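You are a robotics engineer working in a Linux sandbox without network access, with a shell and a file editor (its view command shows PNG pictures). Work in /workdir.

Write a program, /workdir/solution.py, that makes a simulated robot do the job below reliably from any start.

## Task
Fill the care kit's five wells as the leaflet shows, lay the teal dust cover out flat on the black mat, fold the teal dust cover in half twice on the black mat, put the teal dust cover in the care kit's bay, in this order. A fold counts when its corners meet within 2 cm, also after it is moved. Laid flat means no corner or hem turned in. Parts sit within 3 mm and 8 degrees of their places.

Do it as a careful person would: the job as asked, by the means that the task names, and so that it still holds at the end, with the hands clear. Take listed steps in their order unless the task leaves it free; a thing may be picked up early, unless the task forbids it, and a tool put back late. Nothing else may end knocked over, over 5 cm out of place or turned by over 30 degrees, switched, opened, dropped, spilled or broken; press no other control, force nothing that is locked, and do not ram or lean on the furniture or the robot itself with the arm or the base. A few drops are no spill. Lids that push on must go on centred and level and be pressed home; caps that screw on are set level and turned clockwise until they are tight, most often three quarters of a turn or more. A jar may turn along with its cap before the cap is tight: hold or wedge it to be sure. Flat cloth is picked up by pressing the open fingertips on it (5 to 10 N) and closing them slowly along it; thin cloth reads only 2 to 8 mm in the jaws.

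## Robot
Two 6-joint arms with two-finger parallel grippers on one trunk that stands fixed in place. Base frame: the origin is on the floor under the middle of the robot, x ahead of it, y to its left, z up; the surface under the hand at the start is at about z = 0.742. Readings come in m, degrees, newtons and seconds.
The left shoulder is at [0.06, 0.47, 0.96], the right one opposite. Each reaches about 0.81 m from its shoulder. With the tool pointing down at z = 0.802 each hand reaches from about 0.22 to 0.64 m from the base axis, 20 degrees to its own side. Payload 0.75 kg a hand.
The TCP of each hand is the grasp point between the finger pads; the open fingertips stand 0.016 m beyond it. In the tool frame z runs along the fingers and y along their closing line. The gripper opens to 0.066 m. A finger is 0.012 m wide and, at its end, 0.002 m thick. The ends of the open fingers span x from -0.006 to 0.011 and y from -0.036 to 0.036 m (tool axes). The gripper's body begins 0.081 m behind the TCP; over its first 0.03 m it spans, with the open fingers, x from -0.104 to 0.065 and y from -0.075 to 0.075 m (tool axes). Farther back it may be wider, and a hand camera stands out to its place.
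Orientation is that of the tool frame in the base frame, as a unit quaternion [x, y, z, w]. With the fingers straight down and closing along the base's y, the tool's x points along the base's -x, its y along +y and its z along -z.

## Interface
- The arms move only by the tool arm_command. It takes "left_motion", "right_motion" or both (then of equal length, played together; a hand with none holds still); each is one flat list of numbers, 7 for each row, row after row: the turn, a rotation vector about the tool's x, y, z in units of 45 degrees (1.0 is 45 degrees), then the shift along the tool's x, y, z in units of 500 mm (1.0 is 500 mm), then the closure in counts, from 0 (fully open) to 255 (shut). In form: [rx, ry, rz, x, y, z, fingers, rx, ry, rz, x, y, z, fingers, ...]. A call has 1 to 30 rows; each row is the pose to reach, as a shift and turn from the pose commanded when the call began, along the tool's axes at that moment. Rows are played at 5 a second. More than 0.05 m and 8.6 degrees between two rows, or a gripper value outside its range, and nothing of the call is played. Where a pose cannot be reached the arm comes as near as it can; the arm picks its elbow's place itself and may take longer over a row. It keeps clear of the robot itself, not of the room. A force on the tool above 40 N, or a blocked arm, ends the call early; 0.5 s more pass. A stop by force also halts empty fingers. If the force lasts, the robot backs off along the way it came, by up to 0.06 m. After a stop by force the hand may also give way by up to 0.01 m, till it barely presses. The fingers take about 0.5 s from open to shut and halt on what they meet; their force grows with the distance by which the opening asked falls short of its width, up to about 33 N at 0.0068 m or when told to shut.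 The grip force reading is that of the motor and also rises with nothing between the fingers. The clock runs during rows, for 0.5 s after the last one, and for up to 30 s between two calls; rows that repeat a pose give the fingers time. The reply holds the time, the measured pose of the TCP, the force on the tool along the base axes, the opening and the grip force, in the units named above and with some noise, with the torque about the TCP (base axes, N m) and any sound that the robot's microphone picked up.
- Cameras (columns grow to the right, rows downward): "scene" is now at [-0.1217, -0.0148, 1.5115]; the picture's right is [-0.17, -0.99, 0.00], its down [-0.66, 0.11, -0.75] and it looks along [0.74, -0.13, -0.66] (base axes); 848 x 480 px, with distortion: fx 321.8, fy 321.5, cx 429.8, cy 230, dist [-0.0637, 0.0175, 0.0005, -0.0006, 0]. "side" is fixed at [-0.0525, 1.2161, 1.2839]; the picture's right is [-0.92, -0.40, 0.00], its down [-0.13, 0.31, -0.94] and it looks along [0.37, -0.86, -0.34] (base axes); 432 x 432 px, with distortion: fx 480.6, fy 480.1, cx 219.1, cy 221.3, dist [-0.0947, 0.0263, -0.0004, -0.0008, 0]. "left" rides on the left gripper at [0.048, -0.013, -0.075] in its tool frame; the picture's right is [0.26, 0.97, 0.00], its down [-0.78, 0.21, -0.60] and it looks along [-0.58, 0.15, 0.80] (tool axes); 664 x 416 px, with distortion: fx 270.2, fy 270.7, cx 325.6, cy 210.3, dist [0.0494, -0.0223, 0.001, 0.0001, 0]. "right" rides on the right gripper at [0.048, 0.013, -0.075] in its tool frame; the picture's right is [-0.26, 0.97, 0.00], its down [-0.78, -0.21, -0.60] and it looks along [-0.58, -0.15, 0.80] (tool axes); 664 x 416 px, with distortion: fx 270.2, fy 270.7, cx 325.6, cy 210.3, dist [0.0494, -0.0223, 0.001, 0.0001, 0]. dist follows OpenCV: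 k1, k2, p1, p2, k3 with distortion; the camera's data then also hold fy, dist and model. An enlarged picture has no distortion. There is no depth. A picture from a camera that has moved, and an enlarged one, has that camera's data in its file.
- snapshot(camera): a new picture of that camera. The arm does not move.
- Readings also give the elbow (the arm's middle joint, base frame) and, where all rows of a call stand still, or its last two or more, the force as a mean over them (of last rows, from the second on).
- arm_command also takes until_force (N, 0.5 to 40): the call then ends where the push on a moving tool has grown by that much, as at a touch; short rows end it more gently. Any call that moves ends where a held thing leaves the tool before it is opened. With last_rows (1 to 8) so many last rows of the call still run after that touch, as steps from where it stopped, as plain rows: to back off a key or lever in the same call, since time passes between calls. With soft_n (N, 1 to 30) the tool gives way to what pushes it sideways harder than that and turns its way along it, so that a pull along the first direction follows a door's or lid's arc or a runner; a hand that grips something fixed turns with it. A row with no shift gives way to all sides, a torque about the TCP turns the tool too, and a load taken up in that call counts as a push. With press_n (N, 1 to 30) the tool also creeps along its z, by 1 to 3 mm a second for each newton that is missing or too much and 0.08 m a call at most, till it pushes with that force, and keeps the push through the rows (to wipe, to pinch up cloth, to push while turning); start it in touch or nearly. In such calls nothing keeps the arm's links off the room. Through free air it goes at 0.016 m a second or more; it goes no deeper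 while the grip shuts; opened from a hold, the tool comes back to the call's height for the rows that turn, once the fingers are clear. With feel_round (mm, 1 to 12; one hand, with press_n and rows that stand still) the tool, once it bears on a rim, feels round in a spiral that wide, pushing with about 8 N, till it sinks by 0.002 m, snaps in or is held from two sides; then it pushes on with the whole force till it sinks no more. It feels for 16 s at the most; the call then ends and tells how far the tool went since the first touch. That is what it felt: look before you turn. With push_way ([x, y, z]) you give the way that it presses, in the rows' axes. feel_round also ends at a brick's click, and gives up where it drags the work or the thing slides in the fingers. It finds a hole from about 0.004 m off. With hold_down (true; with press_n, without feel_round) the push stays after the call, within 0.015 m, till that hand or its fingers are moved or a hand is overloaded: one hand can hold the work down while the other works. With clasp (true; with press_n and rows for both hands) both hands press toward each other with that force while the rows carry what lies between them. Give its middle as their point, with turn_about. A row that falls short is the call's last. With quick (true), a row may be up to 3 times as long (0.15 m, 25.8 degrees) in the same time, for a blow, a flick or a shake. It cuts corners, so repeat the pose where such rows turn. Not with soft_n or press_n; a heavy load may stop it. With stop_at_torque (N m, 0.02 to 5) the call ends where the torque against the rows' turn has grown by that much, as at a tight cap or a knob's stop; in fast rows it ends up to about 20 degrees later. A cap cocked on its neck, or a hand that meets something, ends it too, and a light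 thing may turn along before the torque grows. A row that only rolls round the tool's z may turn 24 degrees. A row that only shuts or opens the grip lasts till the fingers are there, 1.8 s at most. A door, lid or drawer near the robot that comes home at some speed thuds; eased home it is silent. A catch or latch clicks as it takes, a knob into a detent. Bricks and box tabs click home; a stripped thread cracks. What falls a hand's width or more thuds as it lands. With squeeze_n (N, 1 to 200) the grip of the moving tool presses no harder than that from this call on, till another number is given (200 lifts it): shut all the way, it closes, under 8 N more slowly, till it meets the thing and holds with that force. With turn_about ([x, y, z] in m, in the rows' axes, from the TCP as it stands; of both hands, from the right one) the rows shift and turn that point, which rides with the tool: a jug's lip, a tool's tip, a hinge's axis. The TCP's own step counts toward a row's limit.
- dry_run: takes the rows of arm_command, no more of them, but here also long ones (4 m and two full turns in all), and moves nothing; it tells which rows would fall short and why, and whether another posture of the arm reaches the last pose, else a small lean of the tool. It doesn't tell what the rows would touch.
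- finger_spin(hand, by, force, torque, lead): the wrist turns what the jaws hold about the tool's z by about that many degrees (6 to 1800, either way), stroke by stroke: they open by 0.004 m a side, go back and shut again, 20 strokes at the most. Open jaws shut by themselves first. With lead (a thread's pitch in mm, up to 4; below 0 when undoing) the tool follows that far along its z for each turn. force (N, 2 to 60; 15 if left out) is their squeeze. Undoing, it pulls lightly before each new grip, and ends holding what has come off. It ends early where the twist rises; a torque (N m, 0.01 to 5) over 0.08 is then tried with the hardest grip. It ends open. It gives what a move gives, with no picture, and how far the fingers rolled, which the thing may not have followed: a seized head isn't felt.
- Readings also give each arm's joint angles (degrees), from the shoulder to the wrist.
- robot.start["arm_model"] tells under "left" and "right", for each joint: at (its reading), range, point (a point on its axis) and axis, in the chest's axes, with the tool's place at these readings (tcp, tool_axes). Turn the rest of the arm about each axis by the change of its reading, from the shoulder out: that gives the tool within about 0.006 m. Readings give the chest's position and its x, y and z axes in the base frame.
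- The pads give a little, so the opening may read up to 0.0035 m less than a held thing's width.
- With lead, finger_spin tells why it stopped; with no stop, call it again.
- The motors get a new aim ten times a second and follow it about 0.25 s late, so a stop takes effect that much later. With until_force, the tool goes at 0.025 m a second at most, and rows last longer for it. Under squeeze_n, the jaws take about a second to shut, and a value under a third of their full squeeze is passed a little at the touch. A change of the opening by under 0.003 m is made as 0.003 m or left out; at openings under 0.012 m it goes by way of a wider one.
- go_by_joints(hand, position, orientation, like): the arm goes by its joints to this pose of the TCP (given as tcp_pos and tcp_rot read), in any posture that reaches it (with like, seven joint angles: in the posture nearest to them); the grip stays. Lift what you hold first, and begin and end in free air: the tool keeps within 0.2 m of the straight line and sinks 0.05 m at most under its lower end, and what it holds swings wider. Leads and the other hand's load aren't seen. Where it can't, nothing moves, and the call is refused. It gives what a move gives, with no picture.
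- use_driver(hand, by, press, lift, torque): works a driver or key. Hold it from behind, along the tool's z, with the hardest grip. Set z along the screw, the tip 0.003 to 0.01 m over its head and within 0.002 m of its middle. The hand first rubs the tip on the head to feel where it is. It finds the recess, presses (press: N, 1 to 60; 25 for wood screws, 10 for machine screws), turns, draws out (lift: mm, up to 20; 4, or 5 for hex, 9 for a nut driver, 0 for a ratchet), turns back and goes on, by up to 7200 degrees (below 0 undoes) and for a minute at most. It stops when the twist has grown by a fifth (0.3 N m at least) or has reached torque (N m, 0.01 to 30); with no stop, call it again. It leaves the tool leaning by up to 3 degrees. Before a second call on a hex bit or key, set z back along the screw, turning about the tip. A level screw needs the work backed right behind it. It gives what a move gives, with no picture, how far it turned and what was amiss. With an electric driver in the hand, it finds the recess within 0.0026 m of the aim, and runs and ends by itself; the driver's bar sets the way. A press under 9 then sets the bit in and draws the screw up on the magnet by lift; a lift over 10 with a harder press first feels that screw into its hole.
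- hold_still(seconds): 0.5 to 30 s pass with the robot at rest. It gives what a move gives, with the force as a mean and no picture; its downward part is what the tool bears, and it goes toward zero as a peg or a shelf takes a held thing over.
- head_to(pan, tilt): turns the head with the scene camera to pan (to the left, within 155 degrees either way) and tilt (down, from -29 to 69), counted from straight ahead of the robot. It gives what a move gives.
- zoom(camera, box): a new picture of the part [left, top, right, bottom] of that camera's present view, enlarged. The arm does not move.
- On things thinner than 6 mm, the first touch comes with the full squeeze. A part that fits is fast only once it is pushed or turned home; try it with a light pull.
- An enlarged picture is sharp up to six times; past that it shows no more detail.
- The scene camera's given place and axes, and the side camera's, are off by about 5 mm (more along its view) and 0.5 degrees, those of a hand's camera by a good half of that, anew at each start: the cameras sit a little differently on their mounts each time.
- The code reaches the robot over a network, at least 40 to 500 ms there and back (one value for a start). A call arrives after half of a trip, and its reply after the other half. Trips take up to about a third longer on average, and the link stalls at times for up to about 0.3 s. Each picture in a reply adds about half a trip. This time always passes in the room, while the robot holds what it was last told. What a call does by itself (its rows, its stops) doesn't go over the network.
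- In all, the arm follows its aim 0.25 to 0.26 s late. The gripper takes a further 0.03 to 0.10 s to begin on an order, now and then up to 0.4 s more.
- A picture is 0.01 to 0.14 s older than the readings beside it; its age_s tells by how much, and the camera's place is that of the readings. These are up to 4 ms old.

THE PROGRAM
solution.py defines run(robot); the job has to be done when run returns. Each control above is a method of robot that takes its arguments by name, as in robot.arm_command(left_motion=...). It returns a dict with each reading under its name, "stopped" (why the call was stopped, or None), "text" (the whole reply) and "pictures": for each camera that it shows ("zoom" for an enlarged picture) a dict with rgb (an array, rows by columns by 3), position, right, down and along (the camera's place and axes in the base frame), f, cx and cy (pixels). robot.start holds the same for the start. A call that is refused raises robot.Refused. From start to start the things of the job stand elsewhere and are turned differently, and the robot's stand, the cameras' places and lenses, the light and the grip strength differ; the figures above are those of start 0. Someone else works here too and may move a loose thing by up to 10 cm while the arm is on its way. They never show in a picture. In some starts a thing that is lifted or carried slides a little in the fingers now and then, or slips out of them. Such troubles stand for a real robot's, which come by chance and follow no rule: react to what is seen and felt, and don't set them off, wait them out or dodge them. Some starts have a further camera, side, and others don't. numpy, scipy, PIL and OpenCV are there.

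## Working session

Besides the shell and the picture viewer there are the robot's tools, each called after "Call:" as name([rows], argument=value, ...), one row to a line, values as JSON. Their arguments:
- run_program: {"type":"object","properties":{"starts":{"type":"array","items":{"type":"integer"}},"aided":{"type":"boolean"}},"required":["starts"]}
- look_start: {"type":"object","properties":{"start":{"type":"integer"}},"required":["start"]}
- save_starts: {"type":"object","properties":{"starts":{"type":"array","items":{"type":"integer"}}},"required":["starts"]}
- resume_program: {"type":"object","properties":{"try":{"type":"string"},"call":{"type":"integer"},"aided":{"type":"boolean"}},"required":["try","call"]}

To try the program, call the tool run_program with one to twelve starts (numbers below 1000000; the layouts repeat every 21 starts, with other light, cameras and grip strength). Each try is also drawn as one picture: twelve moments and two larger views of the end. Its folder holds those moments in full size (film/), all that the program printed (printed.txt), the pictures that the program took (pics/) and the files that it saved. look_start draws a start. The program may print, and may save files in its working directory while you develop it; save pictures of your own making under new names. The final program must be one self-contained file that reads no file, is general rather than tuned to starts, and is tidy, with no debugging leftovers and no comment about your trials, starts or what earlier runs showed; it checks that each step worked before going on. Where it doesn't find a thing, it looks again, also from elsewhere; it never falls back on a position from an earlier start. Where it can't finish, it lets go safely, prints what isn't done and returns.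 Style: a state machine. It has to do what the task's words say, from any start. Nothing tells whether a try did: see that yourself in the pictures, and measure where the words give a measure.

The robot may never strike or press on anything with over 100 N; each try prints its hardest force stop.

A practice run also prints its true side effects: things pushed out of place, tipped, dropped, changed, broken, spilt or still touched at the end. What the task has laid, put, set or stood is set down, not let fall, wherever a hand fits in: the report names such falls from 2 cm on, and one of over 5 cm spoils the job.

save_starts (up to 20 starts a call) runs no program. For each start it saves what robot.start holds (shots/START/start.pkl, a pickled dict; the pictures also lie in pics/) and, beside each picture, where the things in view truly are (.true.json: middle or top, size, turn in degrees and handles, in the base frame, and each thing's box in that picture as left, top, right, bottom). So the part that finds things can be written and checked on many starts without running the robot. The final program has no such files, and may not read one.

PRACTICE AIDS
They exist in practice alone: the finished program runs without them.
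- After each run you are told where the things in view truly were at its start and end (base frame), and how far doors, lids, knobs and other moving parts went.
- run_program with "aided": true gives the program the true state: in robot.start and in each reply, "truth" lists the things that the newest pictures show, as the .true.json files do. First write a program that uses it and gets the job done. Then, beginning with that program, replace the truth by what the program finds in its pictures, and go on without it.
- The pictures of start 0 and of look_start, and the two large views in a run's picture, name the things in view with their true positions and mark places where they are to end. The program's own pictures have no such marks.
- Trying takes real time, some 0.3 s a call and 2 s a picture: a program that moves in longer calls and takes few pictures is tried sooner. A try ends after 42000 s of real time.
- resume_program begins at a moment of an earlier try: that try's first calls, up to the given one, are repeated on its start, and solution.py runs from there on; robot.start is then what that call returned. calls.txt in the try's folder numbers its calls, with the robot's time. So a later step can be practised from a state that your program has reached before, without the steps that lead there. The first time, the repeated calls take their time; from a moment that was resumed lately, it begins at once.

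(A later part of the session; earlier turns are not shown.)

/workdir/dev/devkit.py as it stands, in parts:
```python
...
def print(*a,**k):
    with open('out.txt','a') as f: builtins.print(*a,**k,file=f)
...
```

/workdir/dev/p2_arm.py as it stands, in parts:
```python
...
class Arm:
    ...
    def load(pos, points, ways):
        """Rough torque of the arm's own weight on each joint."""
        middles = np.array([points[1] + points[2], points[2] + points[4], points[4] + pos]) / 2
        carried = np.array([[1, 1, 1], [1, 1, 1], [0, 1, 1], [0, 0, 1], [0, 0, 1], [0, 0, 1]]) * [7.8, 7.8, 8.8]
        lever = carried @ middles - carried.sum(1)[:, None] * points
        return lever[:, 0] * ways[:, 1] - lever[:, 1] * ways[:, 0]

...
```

```bash
cd /workdir; cut -c1-330 runs/095_start4/out.txt
```

```text
resumed from (np.float64(0.0), '/workdir/runs/091_start4/ckpt_65.pkl')
== STATE inspect 65 t 175
SEE inspect 66 open 0.99 top 0.757 [[0.622, 0.138, 0.753], [0.309, 0.133, 0.743], [0.327, -0.304, 0.745], [0.636, -0.295, 0.743]] sides [0.313 0.437 0.309 0.433] diag [0.531 0.539] area 0.1371
flat? 1.038 [ 0.02  -0.01   0.018 -0.004] [ 0.001 -0.002  0.003  0.001] [0.171 0.224]
== STATE fold_once 66 t 175
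  FLAT [({1: [1, 1, 1]}, [1.0, -0.0]), ({0: [-6, 1, 11]}, [4.0, -0.0]), ({3: [-5, -2, 1]}, [-7.0, -2.0]), ({2: [4, -1, 3]}, [4.0, -1.0])]
  STROKE left out 36 az -54 tilt 32 steep 6 corners {0: [-4, 4, 11]}
  STROKE right out -42 az 48 tilt 24 steep 6 corners {3: [-3, -5, 1]}
    shut tip [0.1 2.2 3.8] F [21.6 -9.5 -0.7]
    shut tip [ 0.5 -1.7  4. ] F [22.7  3.9 -0.8]
    lifted left w 0.0 z 31 {0: [7, -5, 1]}
    lifted right w 2.2 z 30 {3: [-1, -2, 26]}
== STATE inspect 75 t 201
SEE inspect 77 open 0.99 top 0.758 [[0.609, 0.117, 0.743], [0.316, 0.134, 0.743], [0.327, -0.304, 0.746], [0.629, -0.286, 0.743]] sides [0.293 0.438 0.303 0.403] diag [0.507 0.524] area 0.1362
flat? 1.032 [ 0.015 -0.007  0.019 -0.005] [0.    0.012 0.02  0.002] [0.167 0.224]
hems [np.float64(0.32), np.float64(2.43)]
  PINCH left cost 0.01 [0.3274 0.1165] w 0.064 az -45 tilt 0 [0 0] 0
  PINCH right cost 0.06 [ 0.3408 -0.297 ] w 0.064 az 51 tilt 0 [0 0] 0
  down off [-1.8  1.2 -2.1] n79 t215.5 l tip [0.3256 0.1178 0.7405]  F [ 6.4 -8.5 12.3] w 0.064 bank 0.11 tilt 0.20
  down off [-0.1  0.3 -0.8] n79 t215.5 r tip [ 0.3408 -0.2967  0.7418]  F [-5.  -2.7 11.3] w 0.0626 bank 0.01 tilt -0.12
  shut off [-1.4  2.5 -1.5] n80 t222.1 l tip [0.3259 0.1191 0.7411]  F [-3.6  2.7 -0.3] w 0.0003 bank -0.00 tilt 0.47
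  shut off [-1.2  0.8 -0.6] n80 t222.1 r tip [ 0.3395 -0.2961  0.742 ]  F [-3.6 -1.4 -0.2] w 0.0008 bank 0.30 tilt -0.11
  lift off [-1.2 -1.1 -0.6] n82 t225.1 l tip [0.3262 0.1155 0.777 ]  F [-1.2  2.6 -9.5] w 0.0003 bank -0.00 tilt 0.14
  lift off [0.3 0.7 0. ] n82 t225.1 r tip [ 0.341  -0.2964  0.7776]  F [ -3.6  -2.5 -10.4] w 0.0008 bank 0.12 tilt 0.32
a pinch missed the dust cover
== STATE inspect 85 t 230
SEE inspect 87 open 0.99 top 0.758 [[0.611, 0.118, 0.743], [0.315, 0.132, 0.747], [0.328, -0.302, 0.747], [0.629, -0.286, 0.743]] sides [0.296 0.434 0.301 0.404] diag [0.506 0.523] area 0.1363
flat? 1.033 [ 0.015 -0.006  0.018 -0.007] [0.002 0.014 0.019 0.003] [0.167 0.223]
hems [np.float64(0.28), np.float64(2.35)]
  PINCH left cost 0.00 [0.3293 0.1156] w 0.064 az -47 tilt 0 [0 0] 0
  PINCH right cost 0.06 [ 0.3428 -0.2952] w 0.064 az 51 tilt 0 [0 0] 0
  down off [-1.2  0.3 -2.3] n89 t245.0 l tip [0.328  0.1159 0.7403]  F [ 3.9 -4.  11.1] w 0.0643 bank -0.11 tilt 0.29
  down off [-1.6 -0.8 -0.7] n89 t245.0 r tip [ 0.3412 -0.2961  0.7419]  F [-2.3 -0.8 13.1] w 0.0613 bank -0.05 tilt 0.33
  shut off [-1.2  1.  -1.9] n90 t252.0 l tip [0.3281 0.1167 0.7407]  F [ 0.6 -1.6 -0.3] w 0.0016 bank 0.10 tilt 0.35
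  shut off [-0.9  0.2 -0.5] n90 t252.0 r tip [ 0.3419 -0.295   0.7421]  F [-2.  -1.2  0.3] w 0.0011 bank 0.20 tilt -0.08
  lift off [-1.  -0.1 -1.4] n92 t254.9 l tip [0.3283 0.1154 0.7762]  F [-2.2  0.5 -9.7] w 0.0016 bank -0.08 tilt 0.14
  lift off [ 0.4 -0.2 -1. ] n92 t254.9 r tip [ 0.3431 -0.2955  0.7766]  F [-3.5 -2.8 -8.9] w 0.0011 bank 0.10 tilt 0.35
== STATE lay_out 92 t 255
   stretch 0.422 0.4206 [  8.5 -12.7   5.5] [9.5 8.4 6.2]
HUNG open 0.11 top 1.034 [[0.186, 0.144, 0.743], [0.204, 0.143, 1.023], [0.206, -0.294, 1.009], [0.186, -0.279, 0.743]] sides [0.281 0.437 0.267 0.423] diag [0.513 0.507] [0.0016, 0.0011]
LAID [([-1.0, 8.0, 13.0], 1.6), ([-0.0, 7.0, -2.0], 1.1)]
== STATE inspect 99 t 272
SEE inspect 101 open 0.98 top 0.761 [[0.319, 0.15, 0.747], [0.623, 0.141, 0.757], [0.614, -0.281, 0.755], [0.315, -0.272, 0.761]] sides [0.304 0.422 0.299 0.422] diag [0.522 0.515] area 0.1362
flat? 1.032 [ 0.019 -0.02   0.025 -0.006] [ 0.007 -0.006 -0.001  0.019] [0.161 0.229]
hems [np.float64(0.73)]
  PINCH left cost 7.68 [0.626  0.1174] w 0.056 az 3 tilt 40 [1 0] -1
  PINCH right cost 2.55 [ 0.6111 -0.2726] w 0.056 az 137 tilt -10 [0 0] 0
  down off [ 0.9 -2.2 -0.4] n104 t292.1 l tip [0.6269 0.1151 0.7456]  F [ 4.4 -6.2 10.2] w 0.054 bank -0.70 tilt -40.12
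  down off [ 2.  -0.2 -0.5] n104 t292.1 r tip [ 0.6133 -0.2728  0.743 ]  F [2.4 1.1 7.7] w 0.0562 bank -0.33 tilt 10.24
  shut off [1.4 2.6 1. ] n105 t296.2 l tip [0.6287 0.0942 0.747 ]  F [ 14.3 -13.    1.6] w 0.0008 bank -5.32 tilt -39.53
  shut off [-0.1 -0.2  0.2] n105 t296.2 r tip [ 0.611  -0.2728  0.7436]  F [-2.6 -2.2  2. ] w 0.0003 bank 0.06 tilt 9.90
  lift off [-0.4 -2.2  1.3] n107 t299.2 l tip [0.6269 0.0893 0.7822]  F [ 19.1 -18.1  -9.2] w 0.0008 bank -5.79 tilt -39.36
  lift off [1.4 1.7 0.8] n107 t299.2 r tip [ 0.6125 -0.2709  0.7792]  F [-5.5 -1.8 -7.7] w 0.0003 bank 0.18 tilt 9.63
a pinch missed the dust cover
== STATE inspect 110 t 304
SEE inspect 113 open 0.96 top 0.765 [[0.32, 0.151, 0.746], [0.62, 0.121, 0.743], [0.619, -0.282, 0.75], [0.316, -0.272, 0.761]] sides [0.302 0.403 0.303 0.423] diag [0.526 0.497] area 0.1338
flat? 1.014 [ 0.018 -0.027  0.021 -0.009] [ 0.006  0.005 -0.001  0.017] [0.16  0.229]
hems [np.float64(1.42)]
  PINCH left cost 5.71 [0.6193 0.0998] w 0.056 az -2 tilt 40 [1 0] -1
  PINCH right cost 2.54 [ 0.6167 -0.277 ] w 0.063 az 137 tilt -10 [0 0] 0
  down off [ 0.2 -0.1 -0.2] n116 t326.0 l tip [0.6194 0.0997 0.7458]  F [-7.4  7.2  9.4] w 0.0567 bank -0.55 tilt -39.90
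  down off [ 1.  -0.7 -0.3] n116 t326.0 r tip [ 0.6177 -0.2777  0.7431]  F [-3.3 -0.9 10.9] w 0.064 bank -0.14 tilt 10.09
  shut off [1.7 4.  0.6] n117 t330.2 l tip [0.6201 0.078  0.7466]  F [ 6.8 -5.2  1.5] w 0.0016 bank -5.28 tilt -39.76
  shut off [-1.  -0.5 -0.2] n117 t330.2 r tip [ 0.6157 -0.2775  0.7432]  F [-10.3  -4.9   1.1] w 0.0005 bank 0.29 tilt 9.75
  lift off [-0.3  0.  -3.7] n119 t333.2 l tip [0.618  0.0739 0.7773]  F [ 14.2 -13.6  -8.7] w 0.0016 bank -5.31 tilt -39.33
  lift off [-1.1  0.8 -0.1] n119 t333.2 r tip [ 0.6156 -0.2762  0.7784]  F [-4.6 -3.8 -7.6] w 0.0005 bank 0.01 tilt 9.87
== STATE lay_out 119 t 333
   stretch 0.37 0.3674 [  9.6 -14.4   8.1] [9.1 9.2 6.2]
   stretch 0.39 0.3796 [  8.9 -20.5   6.3] [10.1 15.4  6.6]
HUNG open 0.12 top 1.031 [[0.202, 0.173, 0.739], [0.204, 0.111, 1.018], [0.205, -0.271, 1.022], [0.209, -0.25, 0.733]] sides [0.286 0.382 0.29  0.423] diag [0.527 0.46 ] [0.0016, 0.0005]
LAID [([-0.0, 0.0, 7.0], 1.6), ([0.0, 11.0, 12.0], 0.5)]
== STATE inspect 127 t 353
SEE inspect 129 open 0.96 top 0.763 [[0.295, 0.17, 0.747], [0.597, 0.137, 0.743], [0.595, -0.268, 0.744], [0.291, -0.251, 0.761]] sides [0.304 0.405 0.305 0.421] diag [0.531 0.494] area 0.1331
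flat? 1.009 [ 0.012 -0.026  0.02  -0.008] [ 0.007 -0.004  0.001  0.018] [0.185 0.247]
hems [np.float64(1.24)]
== STATE pick_up 129 t 360
  PINCH left cost 0.00 [0.3011 0.1464] w 0.056 az -55 tilt 0 [0 1] 1
  down off [-0.3  2.  -1. ] n131 t369.5 l tip [0.3008 0.1485 0.7418]  F [ 0.6 -0.8  8.8] w 0.0548 bank 0.41 tilt 0.32
  shut off [-0.6  0.5 -0.7] n132 t373.6 l tip [0.3219 0.1617 0.7421]  F [ 5.  -5.1  0.6] w 0.0019 bank 5.47 tilt 0.07
  lift off [-0.  -0.2  0.3] n134 t376.6 l tip [0.3224 0.161  0.7781]  F [ -1.5   2.1 -10.3] w 0.0019 bank 5.40 tilt 0.22
== STATE trail 134 t 377
== STATE take_tail 137 t 389
SEE tail 138 open 0.32 top 0.967 [[0.509, 0.273, 0.963], [0.518, 0.144, 0.743], [0.491, -0.091, 0.771], [0.411, 0.068, 0.743]] sides [0.255 0.238 0.18  0.316] diag [0.412 0.131] area 0.0657
tail Tip(point=array([ 0.4773, -0.1202]), inward=array([0.513 , 0.8584]), angle=np.float64(111.88785067853752), clutter=0.5938116312026978) reach 0.4352322133674142
  PINCH right cost 0.05 [ 0.4761 -0.1008] w 0.056 az 59 tilt 0 [1 0] -1
  down off [0.4 0.2 1.3] n140 t398.0 r tip [ 0.4765 -0.1005  0.7441]  F [-13.1 -12.1   9.9] w 0.0554 bank -0.50 tilt -0.29
  shut off [-3.6  2.7  1.9] n141 t402.2 r tip [ 0.4947 -0.1113  0.7447]  F [5.5 7.1 1.8] w 0.0043 bank -5.40 tilt -0.16
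  lift off [ 0.  -0.3  2.2] n143 t405.1 r tip [ 0.4984 -0.1144  0.78  ]  F [-1.7 -1.8 -8.4] w 0.0041 bank -5.62 tilt 0.02
== STATE lay_out 143 t 405
   stretch 0.431 0.4299 [  8.7 -11.5   6.1] [9.8 8.  7.1]
   stretch 0.451 0.451 [  9.6 -10.7   5.4] [9.7 8.1 7. ]
   stretch 0.471 0.4695 [  8.3 -11.2   6.2] [10.4  7.4  5.9]
   stretch 0.485 0.4836 [  9.5 -12.3   5.9] [10.4  7.4  5.7]
HUNG open 0.14 top 1.035 [[0.205, 0.212, 1.014], [0.21, -0.008, 0.805], [0.205, -0.277, 1.024], [0.206, -0.172, 0.865]] sides [0.303 0.347 0.191 0.412] diag [0.489 0.175] [0.0019, 0.0041]
LAID [([-2.0, 16.0, 4.0], 1.9), ([1.0, -7.0, 16.0], 4.1)]
== STATE inspect 153 t 427
SEE inspect 155 open 0.55 top 0.776 [[0.557, 0.213, 0.747], [0.336, -0.002, 0.762], [0.546, -0.293, 0.776], [0.402, -0.162, 0.763]] sides [0.309 0.359 0.195 0.406] diag [0.507 0.173] area 0.0768
hems [np.float64(2.1), np.float64(2.21), np.float64(2.29)]
== STATE pick_up 155 t 434
  PINCH right cost 0.21 [ 0.3661 -0.0141] w 0.056 az 85 tilt 0 [1 0] -1
  down off [-0.8 -0.1  0.3] n157 t444.1 r tip [ 0.3652 -0.0142  0.7431]  F [-1.7 -2.5 12. ] w 0.0556 bank 0.01 tilt 0.16
  shut off [-4.3  2.3  0.6] n158 t448.4 r tip [ 0.3876 -0.0138  0.7434]  F [2.7 8.6 2.2] w 0.0022 bank -5.20 tilt -0.22
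  lift off [1.5 1.9 3.3] n160 t451.4 r tip [ 0.3937 -0.0142  0.7811]  F [ 9.2 15.6 -7.1] w 0.0022 bank -6.14 tilt -0.51
== STATE trail 160 t 451
== STATE take_tail 163 t 463
SEE tail 164 open 0.34 top 0.969 [[0.542, -0.158, 0.743], [0.515, -0.32, 0.942], [0.409, -0.149, 0.743], [0.443, 0.02, 0.743]] sides [0.258 0.283 0.172 0.204] diag [0.133 0.4  ] area 0.0747
tail Tip(point=array([0.4431, 0.0142]), inward=array([ 0.3711, -0.9286]), angle=np.float64(105.89385106969164), clutter=0.03880200535058975) reach 0.4133540408486637
  PINCH left cost 0.69 [0.4546 0.0016] w 0.056 az -68 tilt 20 [0 0] 0
  down off [ 0.6 -0.9 -1.2] n166 t472.4 l tip [0.4551 0.0007 0.7431]  F [ 1.  -2.5  8.3] w 0.0562 bank 0.06 tilt -19.98
  shut off [ 0.3  0.8 -1.2] n167 t481.6 l tip [0.4549 0.0024 0.7431]  F [ 9.1 -8.6  0.3] w 0.0043 bank 0.04 tilt -19.89
  lift off [-0.6  0.5 -0.3] n169 t484.6 l tip [0.454  0.0021 0.779 ]  F [ 0.6 -0.6 -8.4] w 0.0024 bank 0.06 tilt -19.93
== END lay_out 169 484.6
```

```bash
cd /workdir/dev; cat view.py; python3 view.py 'lifted|inspect' 3 640 095_start4
```

```text
import sys,pickle,glob,re,numpy as np,cv2
def load(run):
    L=[]
    with open(f'/workdir/runs/{run}/log.pkl','rb') as f:
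        while True:
            try: L.append(pickle.load(f))
            except EOFError: return L
def sheet(ims,n,w,out='a.png'):
    T=[]
    for tag,im in ims:
        h=int(w*482/848); s=min(w/im.shape[1],h/im.shape[0]); r=cv2.resize(im,None,fx=s,fy=s,interpolation=cv2.INTER_AREA); c=np.zeros((h,w,3),np.uint8); c[:r.shape[0],:r.shape[1]]=r[:h,:w]
        cv2.putText(c,tag,(3,13),0,.45,(255,0,0),1); T.append(c)
    while len(T)%n: T.append(T[0]*0)
    cv2.imwrite('/workdir/pics/'+out,np.vstack([np.hstack(T[i:i+n]) for i in range(0,len(T),n)])[...,::-1])
if __name__=='__main__':
    pat,n,w=sys.argv[1],int(sys.argv[2]),int(sys.argv[3]); ims=[]
    for run in sys.argv[4:]:
        for e in load(run):
            if re.search(pat,e['tag']): ims.append((f"{run.split('start')[1]}:{e['n']} {e['tag']}",e.get('drawn',e['rgb'])))
    sheet(ims,n,w); print(len(ims))
8
```

View /workdir/pics/a.png

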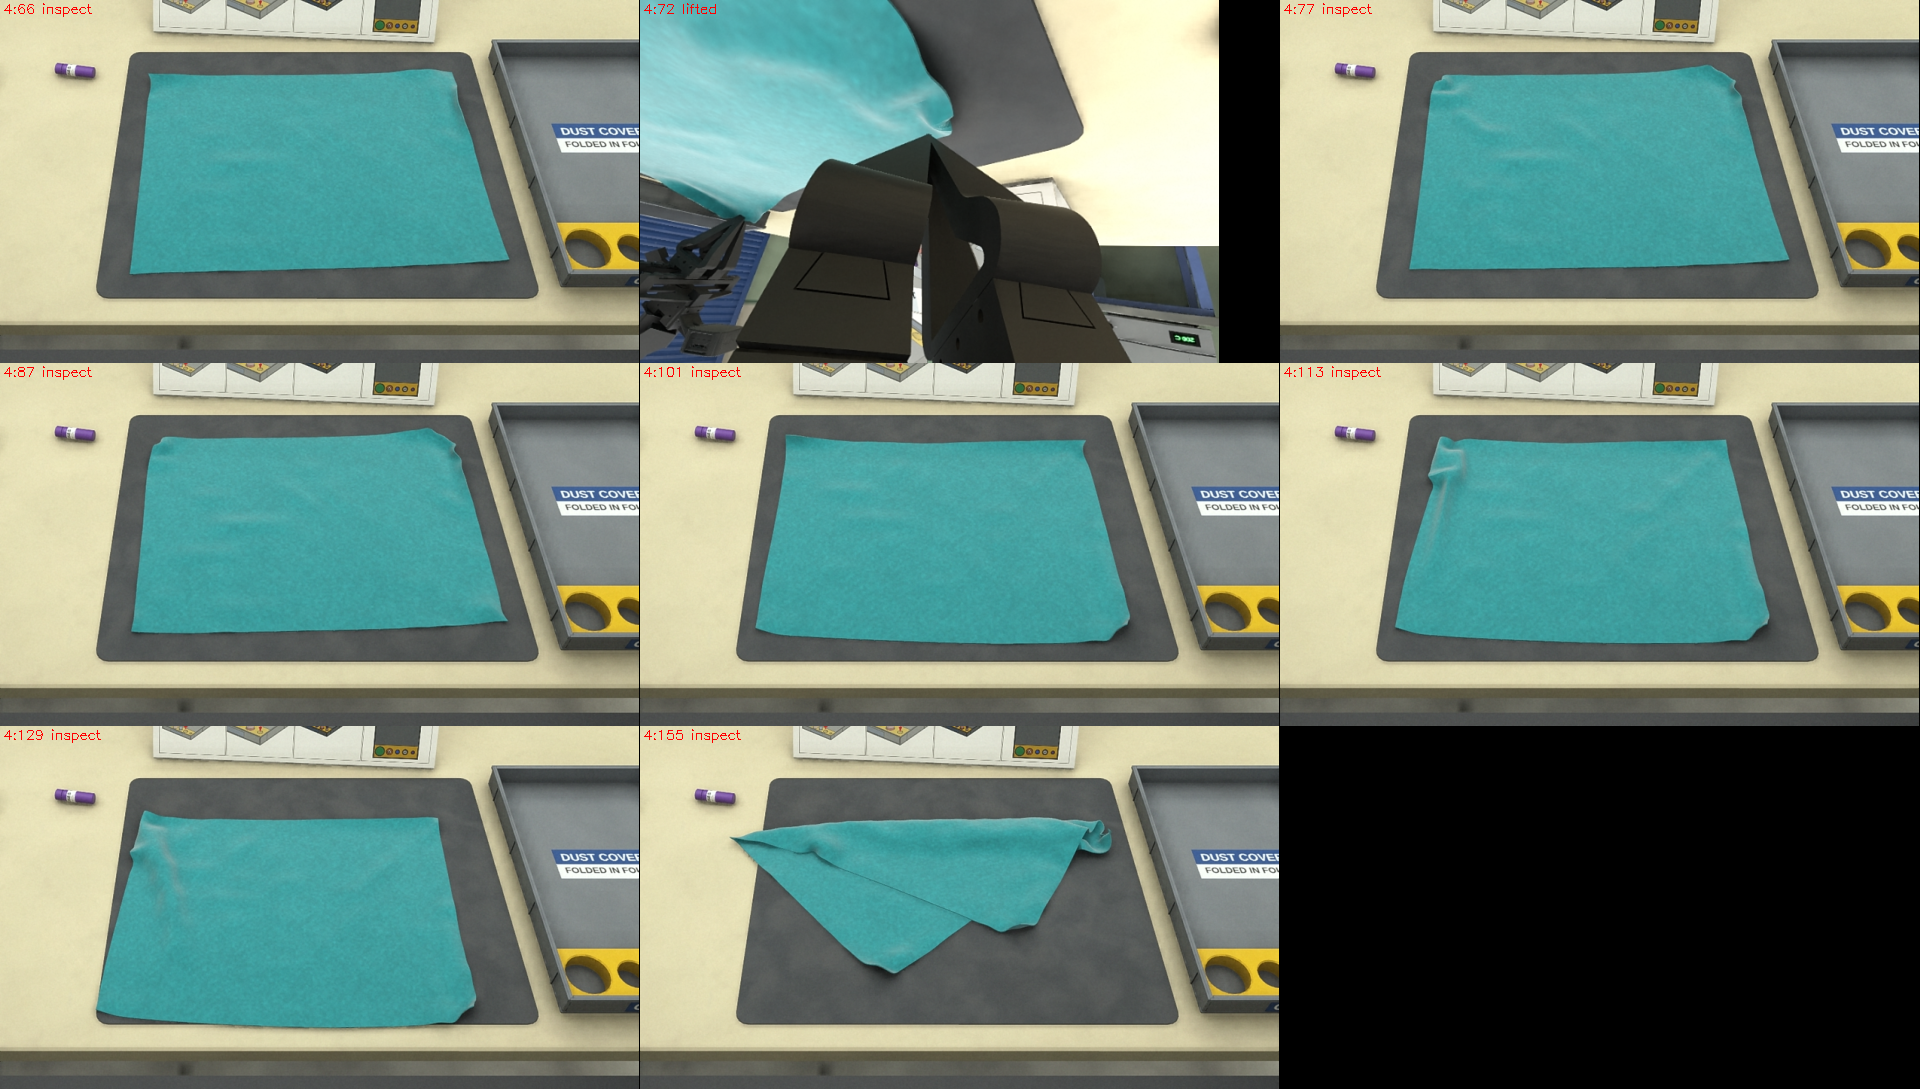

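```bash
cd /workdir; head -20 runs/095_start4/calls.txt | cut -c1-250; sed -n 1,30p runs/092_start4/out.txt | cut -c1-260; cat dev/p2_arm.py
```

```text
1 2.6 s go_by_joints
2 5.5 s go_by_joints
3 7.1 s head_to
4 8.7 s hold_still
5 9.1 s snapshot
6 9.9 s zoom
7 10.8 s snapshot
8 16.2 s arm_command
9 19.0 s arm_command
10 22.6 s arm_command
11 26.7 s arm_command
12 32.1 s arm_command
13 38.7 s arm_command
14 39.1 s zoom
15 44.7 s arm_command
16 49.7 s arm_command
17 52.0 s arm_command
18 58.0 s arm_command
19 59.1 s arm_command
20 60.9 s arm_command
resumed from (np.float64(0.0), '/workdir/runs/091_start4/ckpt_65.pkl')
G flat      n67 t175 top 0.757 rel [[148, 220, 11], [-165, 215, 1], [-147, -222, 3], [162, -213, 1]] max 539 plan 539 sides [313 437 309 433] w [18.4, 17.8]
idx NL,FL,FR,NR [1, 0, 3, 2]
   lifted left w 1.6 z 33 {0: [0, 3, 59]}
   lifted right w 2.2 z 32 {3: [8, 7, 27]}
   landed left w 1.4 z 7 {0: [0, 9, 30], 1: [28, -7, 1]}
   landed right w 1.9 z 7 {2: [34, -2, 4], 3: [-9, -7, 4]}
   open left w 20.0 z 63 {0: [31, 4, 6], 1: [29, -8, 1]}
   open right w 20.0 z 61 {2: [35, -2, 3], 3: [9, -22, 29]}
   ironed left w 60.5 z 3 {0: [22, 9, 8], 1: [14, -6, 1]}
   ironed right w 59.7 z 4 {2: [23, -1, 3], 3: [23, -27, 20]}
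G F1        n89 t231 top 0.762 rel [[-11, 208, 6], [3, 216, 1], [12, -222, 3], [-4, -201, 20]] max 438 plan 438 sides [ 16 438  31 409] w [60.2, 59.4]
  F1 left {0: [1, 8, 6], 1: [-6, -6, 1]}
  F1 right {2: [0, -1, 3], 3: [0, -27, 20]}
   lifted right w 2.4 z 33 {0: [1, 16, 48], 1: [2, -4, 29]}
   landed right w 2.4 z 13 {0: [0, -9, 34], 1: [-2, 2, 8], 2: [35, 3, 3], 3: [31, -18, 21]}
G F2raw     n104 t267 top 0.772 rel [[-12, 1, 16], [19, 14, 17], [5, -13, 2], [-12, -1, 15]] max 34 plan 34 sides [34 34 25  2] w [60.2, 20.0]
   ironed right w 59.9 z 7 {0: [22, -23, 16], 1: [6, -12, 19], 2: [19, 0, 1], 3: [24, -20, 15]}
G F2        n111 t285 top 0.771 rel [[-10, 4, 16], [9, 8, 19], [9, -11, 1], [-9, -1, 15]] max 28 plan 24 sides [20 25 25  4] w [60.2, 59.9]
  F2 {0: [3, -23, 16], 1: [-13, -12, 19], 2: [0, 0, 1], 3: [5, -20, 15]}
   [stopped] 115 stopped in row 7 (right hand): the force on the tool passed its limit at 50 N (the readings are from after the stop); the commanded pose is now the measured one
   lifted right w 3.0 z 28 {0: [-1, -11, 57], 1: [-2, -7, 48], 2: [31, -1, 2], 3: [1, -19, 36]}
   hanging right w 3.0 z 358 {}
   laid right w 3.0 z 12 {0: [8, -3, 40], 1: [6, 0, 31], 3: [6, -16, 23]}
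G bay       n131 t328 top 0.790 rel [[-66, -6, 18], [-49, -5, 22], [174, 20, 4], [-60, -8, 6]] max 242 plan 241 sides [ 17 226 236  14] w [60.2, 19.7]
  bay {0: [20, -25, 18], 1: [8, -15, 22], 3: [17, -20, 6]}

# ---------------------------------------------------------------- arms

JOINTS = [0, 1, 3, 4, 5, 6]
WRIST_BACK = 0.2  # from the TCP back to the wrist
ELBOW_STRAIGHT = math.radians(11)


class Arm:
    """Kinematics of one arm, as its motors read it and as it truly stands.

    The fit holds: six joint offsets, a turn and a shift of the arm's foot, a turn and a shift of the
    hand camera on its mount, and the flex of elbow and wrist under the arm's weight.
    """

    FIT_MEAN = np.r_[np.zeros(18), -0.001, -0.002]
    FIT_SPREAD = np.r_[[0.02, 0.01, 0.01, 0.06, 0.02, 0.02], [0.008] * 3, [0.008] * 3, [0.004] * 3, [0.002] * 3,
                       0.0005, 0.001]

    def __init__(self, name, start):
        model, chest = start["arm_model"][name], np.array(start["chest position"], float)
        frame = np.array(start["chest axes"], float).T
        self.name = name
        self.zero = np.radians(np.array(model["at"], float)[JOINTS])
        self.limits = np.radians(np.array(model["range"], float)[JOINTS])
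        self.points = np.array(model["point"], float)[JOINTS] @ frame.T + chest
        self.axes = unit(np.array(model["axis"], float)[JOINTS]) @ frame.T
        self.tcp = frame @ model["tcp"] + chest
        self.tool = Rotation.from_matrix(frame @ np.array(model["tool_axes"], float).T).as_matrix()
        self.shoulder = self.points[1]
        self.fit = self.FIT_MEAN.copy()
        self.grip = 0.0
        self.read(start)
        self.aim, self.adrift = self.q.copy(), True

    def read(self, reply):
        rough = np.radians(np.array(reply[self.name + "_joint angles"], float)[JOINTS])
        self.read_pos = np.array(reply[self.name + "_tcp_pos"], float)
        pos, axes, points, ways = self.chain(rough)
        shift = self.jacobian(pos, points, ways)[:3]
        self.q = rough + shift.T @ np.linalg.solve(shift @ shift.T + 1e-3 * np.eye(3), self.read_pos - pos)
        self.read_axes = self.chain(self.q)[1]
        self.opening = reply[self.name + "_width"]
        self.force = np.array(reply[self.name + "_wrist_force"], float)

    def chain(self, q):
        """Tool pose, joint places and joint axes for the joint angles q."""
        turn, shift = np.eye(3), np.zeros(3)
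        points, ways = np.empty((6, 3)), np.empty((6, 3))
        for j in range(6):
            points[j], ways[j] = turn @ self.points[j] + shift, turn @ self.axes[j]
            turn = turn @ rot(self.axes[j] * (q[j] - self.zero[j]))
            shift = points[j] - turn @ self.points[j]
        return turn @ self.tcp + shift, turn @ self.tool, points, ways

    @staticmethod
    def jacobian(pos, points, ways):
        return np.vstack([cross(ways, pos - points).T, ways.T])

    @staticmethod
    def load(pos, points, ways):
        """Rough torque of the arm's own weight on each joint."""
        middles = np.array([points[1] + points[2], points[2] + points[4], points[4] + pos]) / 2
        carried = np.array([[1, 1, 1], [1, 1, 1], [0, 1, 1], [0, 0, 1], [0, 0, 1], [0, 0, 1]]) * [7.8, 7.8, 8.8]
        lever = carried @ middles - carried.sum(1)[:, None] * points
        return lever[:, 0] * ways[:, 1] - lever[:, 1] * ways[:, 0]

    def true_chain(self, q, fit=None):
        fit = self.fit if fit is None else fit
        pos, _, points, ways = self.chain(q)
        flex = self.load(pos, points, ways) * [0, 0, fit[18], 0, fit[19], 0]
        pos, axes, points, ways = self.chain(q + fit[:6] + flex)
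        turn = rot(fit[6:9])
        shift = self.shoulder + fit[9:12] - turn @ self.shoulder
        return turn @ pos + shift, turn @ axes, points @ turn.T + shift, ways @ turn.T

    @property
    def pose(self):
        return self.true_chain(self.q)[:2]

    @property
    def tip(self):
        pos, axes = self.pose
        return pos + axes @ TIP

    def camera_pose(self, q, mount, fit=None):
        """True pose of the hand camera, whose stated place in the tool frame is mount."""
        fit = self.fit if fit is None else fit
        pos, axes = self.true_chain(q, fit)[:2]
        return axes @ rot(fit[12:15]) @ mount[0], pos + axes @ (mount[1] + fit[15:18])

    def solve(self, pos, axes, q):
        """Joint readings, near q, at which the tool truly has this pose; None where it is out of reach."""
        q = np.array(q, float)
        for _ in range(25):
            now, now_axes, points, ways = self.true_chain(q)
            error = np.r_[pos - now, cv2.Rodrigues(axes @ now_axes.T)[0].ravel()]
            if abs(error).max() < 5e-5:
                free = (q > self.limits[:, 0] + 0.05).all() and (q < self.limits[:, 1] - 0.05).all()
                return q if free and q[2] > ELBOW_STRAIGHT + 0.15 else None
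            jac = self.jacobian(now, points, ways)
            step = np.linalg.solve(jac.T @ jac + 1e-6 * np.eye(6), jac.T @ error)
            q += step * min(1.0, 0.4 / abs(step).max())
        return None

    def stretch(self, pos, axes):
        """Distance from the shoulder to the wrist, with a surcharge for a low wrist; beyond 0.59 it is out of reach."""
        wrist = pos - WRIST_BACK * axes[:, 2] - self.shoulder
        return length(wrist) + 0.27 * max(-wrist[2], 0.0)

    def bearing(self, pos):
        return heading(np.asarray(pos)[:2] - self.shoulder[:2])

    def guess(self, pos, axes):
        """Joint angles near the pose, with the elbow up and the forearm not rolled."""
        side, wrist = SIDE[self.name], pos - WRIST_BACK * axes[:, 2] - self.shoulder
        bearing = heading(wrist)
        half = math.acos(min(length(wrist) / 0.606, 0.99))
        rise = math.atan2(wrist[2], length(wrist[:2]))
        lift, bend = math.pi / 2 - rise - half - ELBOW_STRAIGHT, 2 * half + ELBOW_STRAIGHT
        tilt = math.atan2(axes[:2, 2] @ way(bearing), -axes[2, 2])
        roll = wrap(heading(axes[:2, 1]) - 90 - bearing)
        return np.array([-side * math.radians(bearing), lift, bend, 0.0, math.pi - lift - bend - tilt,
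                         side * math.radians(roll)])

    def posture(self, pos, axes):
        """Joint readings for the pose, or None."""
        if not 0.2 < self.stretch(pos, axes) < 0.6:
            return None
        return self.solve(pos, axes, self.guess(pos, axes))

    def play(self, q):
        """How far each joint sags beyond its aim, and how far friction lets it trail."""
        pos, _, points, ways = self.chain(q)
        load = self.load(pos, points, ways)
        sag = np.array([0, 0.18 * load[1], 0.1 * load[2], 0, 0, 0])
        trail = np.array([0.16, 0.35 + 0.1 * abs(load[1]), 0.45, 0.22, 0.25, 0.25])
        return np.radians(sag), np.radians(trail)


def tip_pose(tip, axes):
    """The tool pose that puts the fingers' ends at tip."""
    return np.asarray(tip, float) - axes @ TIP, axes


def blend(start, goal, share):
    """The pose part of the way between two poses."""
    return start[0] + (goal[0] - start[0]) * share, start[1] @ rot(rotvec(start[1].T @ goal[1]) * share)


def counts(opening):
    return float(np.clip(255 * (1 - opening / FULL_OPENING), 0, 255))


class Rig:
    """The robot's controls, in true coordinates and with the joints' sag and friction made up for."""

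    def __init__(self, robot):
        self.robot = robot
        self.arms = {name: Arm(name, robot.start) for name in HANDS}
        self.stopped = None
        self.head_turn, self.head_shift = np.eye(3), np.zeros(3)
        self.head = None

    def __getitem__(self, name):
        return self.arms[name]

    def note(self, reply):
        for arm in self.arms.values():
            arm.read(reply)
        self.stopped = reply["stopped"] or ("out of reach" if "out of reach" in reply.get("text", "") else None)
        return reply

    def wait(self, seconds):
        self.note(self.robot.hold_still(seconds=seconds))

    def jump(self, name, q):
        """Goes to a posture by the joints, in free air; after it the arm's aim is known exactly."""
        arm = self[name]
        aim = q - arm.play(q)[0]
        pos, axes = arm.chain(aim)[:2]
        like = np.insert(np.degrees(aim), 2, 0.0)
        self.note(self.robot.go_by_joints(hand=name, position=pos.tolist(), like=like.tolist(),
                                          orientation=Rotation.from_matrix(axes).as_quat().tolist()))
        arm.aim, arm.adrift = aim, False

    def arrive(self, postures):
        """Checks, in free air, that the hands have come to the ends of these tracks, and sets them right if not."""
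        for name, track in postures.items():
            arm, limit = self[name], self[name].play(track[-1])[1] + 0.028
            if (abs(arm.q - track[-1]) > limit).any():
                hook("astray", self, name, track[-1])
                self.jump(name, track[-1])
                if (abs(arm.q - track[-1]) > 1.5 * limit).any():
                    raise Trouble(f"the {name} hand is held up on its way")

    def motion(self, name, rows):
        """Rows of joint aims and a grip, in the form that the robot takes."""
        origin, frame = self[name].chain(self[name].aim)[:2]
        poses = [self[name].chain(row)[:2] for row in rows]
        return np.ravel([np.r_[np.degrees(rotvec(frame.T @ axes)) / 45, (pos - origin) @ frame / 0.5, row[6]]
                         for (pos, axes), row in zip(poses, rows)]).tolist()

    def allows(self, name, postures):
        """True unless the robot would hold the arm back on this track, for the sake of its own body."""
        rows = self.aims(name, postures)
        rows = rows[::-math.ceil(len(rows) / 30)][::-1]
        return "fall short" not in self.robot.dry_run(**{name + "_motion": self.motion(name, rows)})["text"]

    def send(self, tracks, **options):
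        """Plays rows of joint aims and a grip, one list for each hand. False if the robot stopped early."""
        rows = {name: [np.r_[self[name].aim, self[name].grip]] for name in tracks}
        for k in range(len(next(iter(tracks.values())))):
            parts = 1
            for name, track in tracks.items():
                before, after = self[name].chain(rows[name][-1]), self[name].chain(track[k])
                turn = math.degrees(length(rotvec(before[1].T @ after[1])))
                parts = max(parts, math.ceil(length(after[0] - before[0]) / 0.048), math.ceil(turn / 8.3))
            for name, track in tracks.items():
                rows[name] += list(np.linspace(rows[name][-1], track[k], parts + 1)[1:])
        total = len(next(iter(rows.values()))) - 1
        size = math.ceil(total / math.ceil(total / 30))
        for first in range(1, total + 1, size):
            motions = {name + "_motion": self.motion(name, track[first:first + size]) for name, track in rows.items()}
            self.note(self.robot.arm_command(**motions, **options))
            for name, track in rows.items():
                arm, last = self[name], track[first:first + size][-1]
                arm.aim, arm.grip = last[:6], last[6]
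                if self.stopped:
                    arm.aim, arm.adrift = arm.q - arm.play(arm.q)[0], True
            if self.stopped:
                return False
        return True

    def trace(self, paths, speed, spin, begin=None):
        """Joint readings, row by row, that take each hand along its path of poses; the hands keep in step."""
        postures = {name: [begin[name] if begin else self[name].q] for name in paths}
        now = {name: self[name].true_chain(postures[name][0])[:2] for name in paths}
        legs = len(next(iter(paths.values())))
        spans = []
        for leg in range(legs):
            span = 1e-6
            for name, path in paths.items():
                start, goal = path[leg - 1] if leg else now[name], path[leg]
                span = max(span, length(goal[0] - start[0]) / speed,
                           math.degrees(length(rotvec(start[1].T @ goal[1]))) / spin)
            spans.append(span)
        times = np.r_[0, np.cumsum(spans)]
        for moment in np.linspace(0, times[-1], max(1, math.ceil(times[-1] / 0.2)) + 1)[1:]:
            leg = min(int(np.searchsorted(times, moment)) - 1, legs - 1)
            for name, path in paths.items():
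                pose = blend(path[leg - 1] if leg else now[name], path[leg], (moment - times[leg]) / spans[leg])
                q = self[name].solve(*pose, postures[name][-1])
                if q is None:
                    raise Trouble(f"the {name} hand cannot reach {np.round(pose[0], 3)}")
                postures[name].append(q)
        return postures

    def aims(self, name, postures, opening=None):
        """Rows that lead each joint by as much as it will trail."""
        arm, rows = self[name], []
        grips = np.linspace(arm.grip, arm.grip if opening is None else counts(opening), len(postures))[1:]
        for before, q, closure in zip(postures, postures[1:], grips):
            sag, trail = arm.play(q)
            rows.append(np.r_[q - sag + trail * np.clip((q - before) / 0.0008, -1, 1), closure])
        return rows

    def move(self, paths, speed=0.18, spin=36.0, opening=None, **options):
        """Takes hands along straight legs through the given true poses. False if the robot stopped early."""
        return self.follow(self.trace(paths, speed, spin), opening, **options)

    def follow(self, postures, opening=None, **options):
        openings = opening if isinstance(opening, dict) else dict.fromkeys(postures, opening)
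        return self.send({name: self.aims(name, track, openings[name]) for name, track in postures.items()}, **options)

    def creep(self, name, goal, rows=1):
        """Rows to a near goal that lead each joint by as much as it trails now, if it goes on the same way."""
        arm = self[name]
        q = arm.solve(*goal, arm.q)
        if q is None:
            raise Trouble(f"the {name} hand cannot reach {np.round(goal[0], 3)}")
        sag, trail = arm.play(arm.q)
        error = q - arm.q
        lead = (arm.aim + sag - arm.q) * np.sign(error)
        lead = np.where(lead > 0.5 * trail, np.minimum(lead, 2 * trail), 0.85 * trail) * np.sign(error)
        return [np.r_[np.where(abs(error) > 0.0006, step - arm.play(step)[0] + lead, arm.aim), arm.grip]
                for step in np.linspace(arm.q, q, rows + 1)[1:]]

    def settle(self, goals, within=0.0008, tries=4):
        """Works off what is left between the hands and their goals, in free air."""
        for _ in range(tries):
            tracks = {name: self.creep(name, (pos, axes)) for name, (pos, axes) in goals.items()
                      if length(self[name].pose[0] - pos) > within or length(rotvec(self[name].pose[1].T @ axes)) > 0.012}
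            if not tracks or not self.send(tracks):
                return

    def jaws(self, names, opening, rows=1, **options):
        """Changes the opening over so many rows while the arms hold their aims."""
        tracks = {name: [np.r_[self[name].aim, closure]
                         for closure in np.linspace(self[name].grip, counts(opening), rows + 1)[1:]] for name in names}
        return self.send(tracks, **options)

    def turn_head(self, pan, tilt):
        self.note(self.robot.head_to(pan=pan, tilt=tilt))
        self.wait(0.5)

    def _true_camera(self, name, picture):
        camera = Camera(picture)
        if name == "scene":
            return camera.placed(camera.axes @ self.head_turn, camera.pos + camera.axes @ self.head_shift)
        arm = self[name]
        camera.mount = arm.read_axes.T @ camera.axes, (camera.pos - arm.read_pos) @ arm.read_axes
        camera.q, camera.opening = arm.q, arm.opening
        camera.axes, camera.pos = arm.camera_pose(arm.q, camera.mount)
        return camera

    def look(self, name):
        camera = self._true_camera(name, self.robot.snapshot(camera=name)["pictures"][name])
        if name == "scene":
            self.head = camera
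        return camera

    def enlarge(self, points, margin=6):
        """An enlarged picture from the head camera that holds all these points."""
        pixels = self.head.pixel(points)
        low = np.clip(pixels.min(0) - margin, 0, self.head.size - 21)
        high = np.clip(pixels.max(0) + margin, low + 20, self.head.size - 1)
        reply = self.robot.zoom(camera="scene", box=[int(v) for v in (*low, *high)])
        return self._true_camera("scene", reply["pictures"]["zoom"])
```

```bash
cd /workdir/dev; cat exp44.py; sed -n 61,80p ../runs/095_start4/calls.txt; python3 - <<'E'
import pickle,numpy as np
np.set_printoptions(precision=3,suppress=True,linewidth=200)
for run in('092_start4','095_start4'):
    f=open(f'/workdir/runs/{run}/joints.pkl','rb')
    for i in range(6):
        d=pickle.load(f); print(run,d['n'],d['ok'],np.degrees(d['left'][1]),d['left'][2])
E
```

```text
def F1(job,bites):
    C=mine(job)[:,:2]; o=C.mean(0); idx=[int(np.argmax((C-o)@way(a))) for a in(135,45,-45,-135)]; NL,FL,FR,NR=C[idx]; job.idx=idx; print('idx NL,FL,FR,NR',idx)
    ex=unit(FL+FR-NL-NR); ey=normal_of(ex); yaws={'left':-70,'right':70}
    S={n:Sc(job,n,p,unit(ex+.7*SIDE[n]*ey),b,1,arc(g,yaws[n],(0,0),.1)) for n,p,g,b in zip(HANDS,(FL,FR),(NL,NR),bites)}
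    scoop(job,S); flip(job,S)
    unhand(job,S); show(job,S,'open'); iron(job,{n:(p,S[n].d) for n,p in zip(HANDS,(NL,NR))},2); overview(job,'F1')
    for p,n in zip((NL,NR),HANDS): print('  F1',n,rel(job,p,S[n].d)); closeup(job,p,'F1')
def F2(job,H,bite=.034):
    C=mine(job)[:,:2]; NL,FL,FR,NR=C[job.idx]; ey=unit(NL-NR); ex=-normal_of(ey); n='right' if job.mat.centre[1]<0 else 'left'
    S={n:Sc(job,n,NL,unit(ey-ex),bite,2,arc(NR,-90,(0,0),H,.011))}; scoop(job,S); flip(job,S)
    unhand(job,S); overview(job,'F2raw'); iron(job,{n:(NR,S[n].d)},4); overview(job,'F2'); print('  F2',rel(job,NR,S[n].d,200)); closeup(job,NR,'F2')
def ST(job,bite=.036):
    rig=job.rig; C=mine(job)[:,:2]; NR=C[job.idx[3]]; n='right'; arm=rig[n]
    S={n:Sc(job,n,NR,way(-135),bite,4)}; scoop(job,S); s=S[n]; bay=job.kit.bay; az=s.plan.azimuth
    a=bay+[.09,.05]; b=bay+[-.105,-.06]
    carry(rig,{n:[turned(arm,at(p,z),az,(0,0)) for p,z in((s.pin+[.03,.04],.86),(s.pin+[.09,.09],1.0),(s.pin+[.13,.05],1.1),(a,1.1))]},.12); rig.wait(.8)
    keep(job,rig.enlarge(np.array([at(a+[dx,dy],z) for dx in(-.1,.1) for dy in(-.15,.15) for z in(.76,1.12)])),'overhang'); show(job,S,'hanging')
    carry(rig,{n:[turned(arm,at(a+u*(b-a),z),az,np.array([0,-30.])*u) for u,z in((0,1.0),(.12,.95),(.35,.89),(.62,.83),(.86,.78),(1,.756))]},.08); show(job,S,'laid')
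    unhand(job,S); overview(job,'bay'); print('  bay',rel(job,b,s.d,200)); closeup(job,b,'bay')
def run(robot):
    global JOB
    spy,job,rig=quick_setup(robot); JOB=job; PICS.clear(); rig.look('scene'); overview(job,'flat')
    [s(job) for s in STEPS]
STEPS=[lambda j:F1(j,(.032,.032)),lambda j:F2(j,.13),ST]
61 174.9 s zoom
62 179.0 s zoom
63 186.4 s arm_command
64 188.7 s arm_command
65 192.5 s arm_command
66 193.6 s arm_command
67 195.3 s arm_command
68 195.7 s snapshot
69 197.1 s arm_command
70 198.8 s arm_command
71 200.7 s arm_command
72 206.5 s arm_command
73 206.9 s zoom
74 213.1 s arm_command
75 215.5 s arm_command
76 222.1 s arm_command
77 223.2 s arm_command
78 225.1 s arm_command
79 226.5 s arm_command
80 228.2 s arm_command
092_start4 68 True [ 26.423  55.93   54.742  22.103  47.163 -38.2  ] [-14.1   7.    4.2]
092_start4 69 True [ 27.062  58.72   55.637  20.491  42.854 -38.7  ] [ 2.8 -2.4  1.8]
092_start4 70 True [ 26.104  60.374  53.602  29.002  48.612 -40.7  ] [ 25.8 -10.2   0.3]
092_start4 71 True [ 26.111  60.328  53.676  29.004  48.569 -40.7  ] [ 23.4 -10.1  -0.2]
092_start4 72 True [ 30.12   52.87   61.851  16.601  40.049 -34.   ] [ 24.4 -12.5  -7.2]
092_start4 75 True [ 53.07   36.379  95.417  -0.41   47.318 -70.5  ] [ 2.8 -2.3  5.5]
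095_start4 67 True [ 26.623  54.178  60.154  24.581  39.639 -42.1  ] [ 4.5 -2.1  5.2]
095_start4 68 True [ 26.58   57.965  58.863  25.591  37.856 -43.8  ] [-12.1   4.6   3.4]
095_start4 69 True [ 27.346  57.029  61.222  29.188  38.001 -44.   ] [ 23.9 -10.3   0. ]
095_start4 70 True [ 27.365  56.983  61.292  29.195  37.996 -44.   ] [21.6 -9.5 -0.7]
095_start4 71 True [ 29.439  52.186  65.218  21.589  34.511 -39.3  ] [ 22.7 -12.6  -7.3]
095_start4 73 True [ 29.484  52.129  65.417  21.396  34.403 -39.2  ] [21.  -9.9 -7.4]
```

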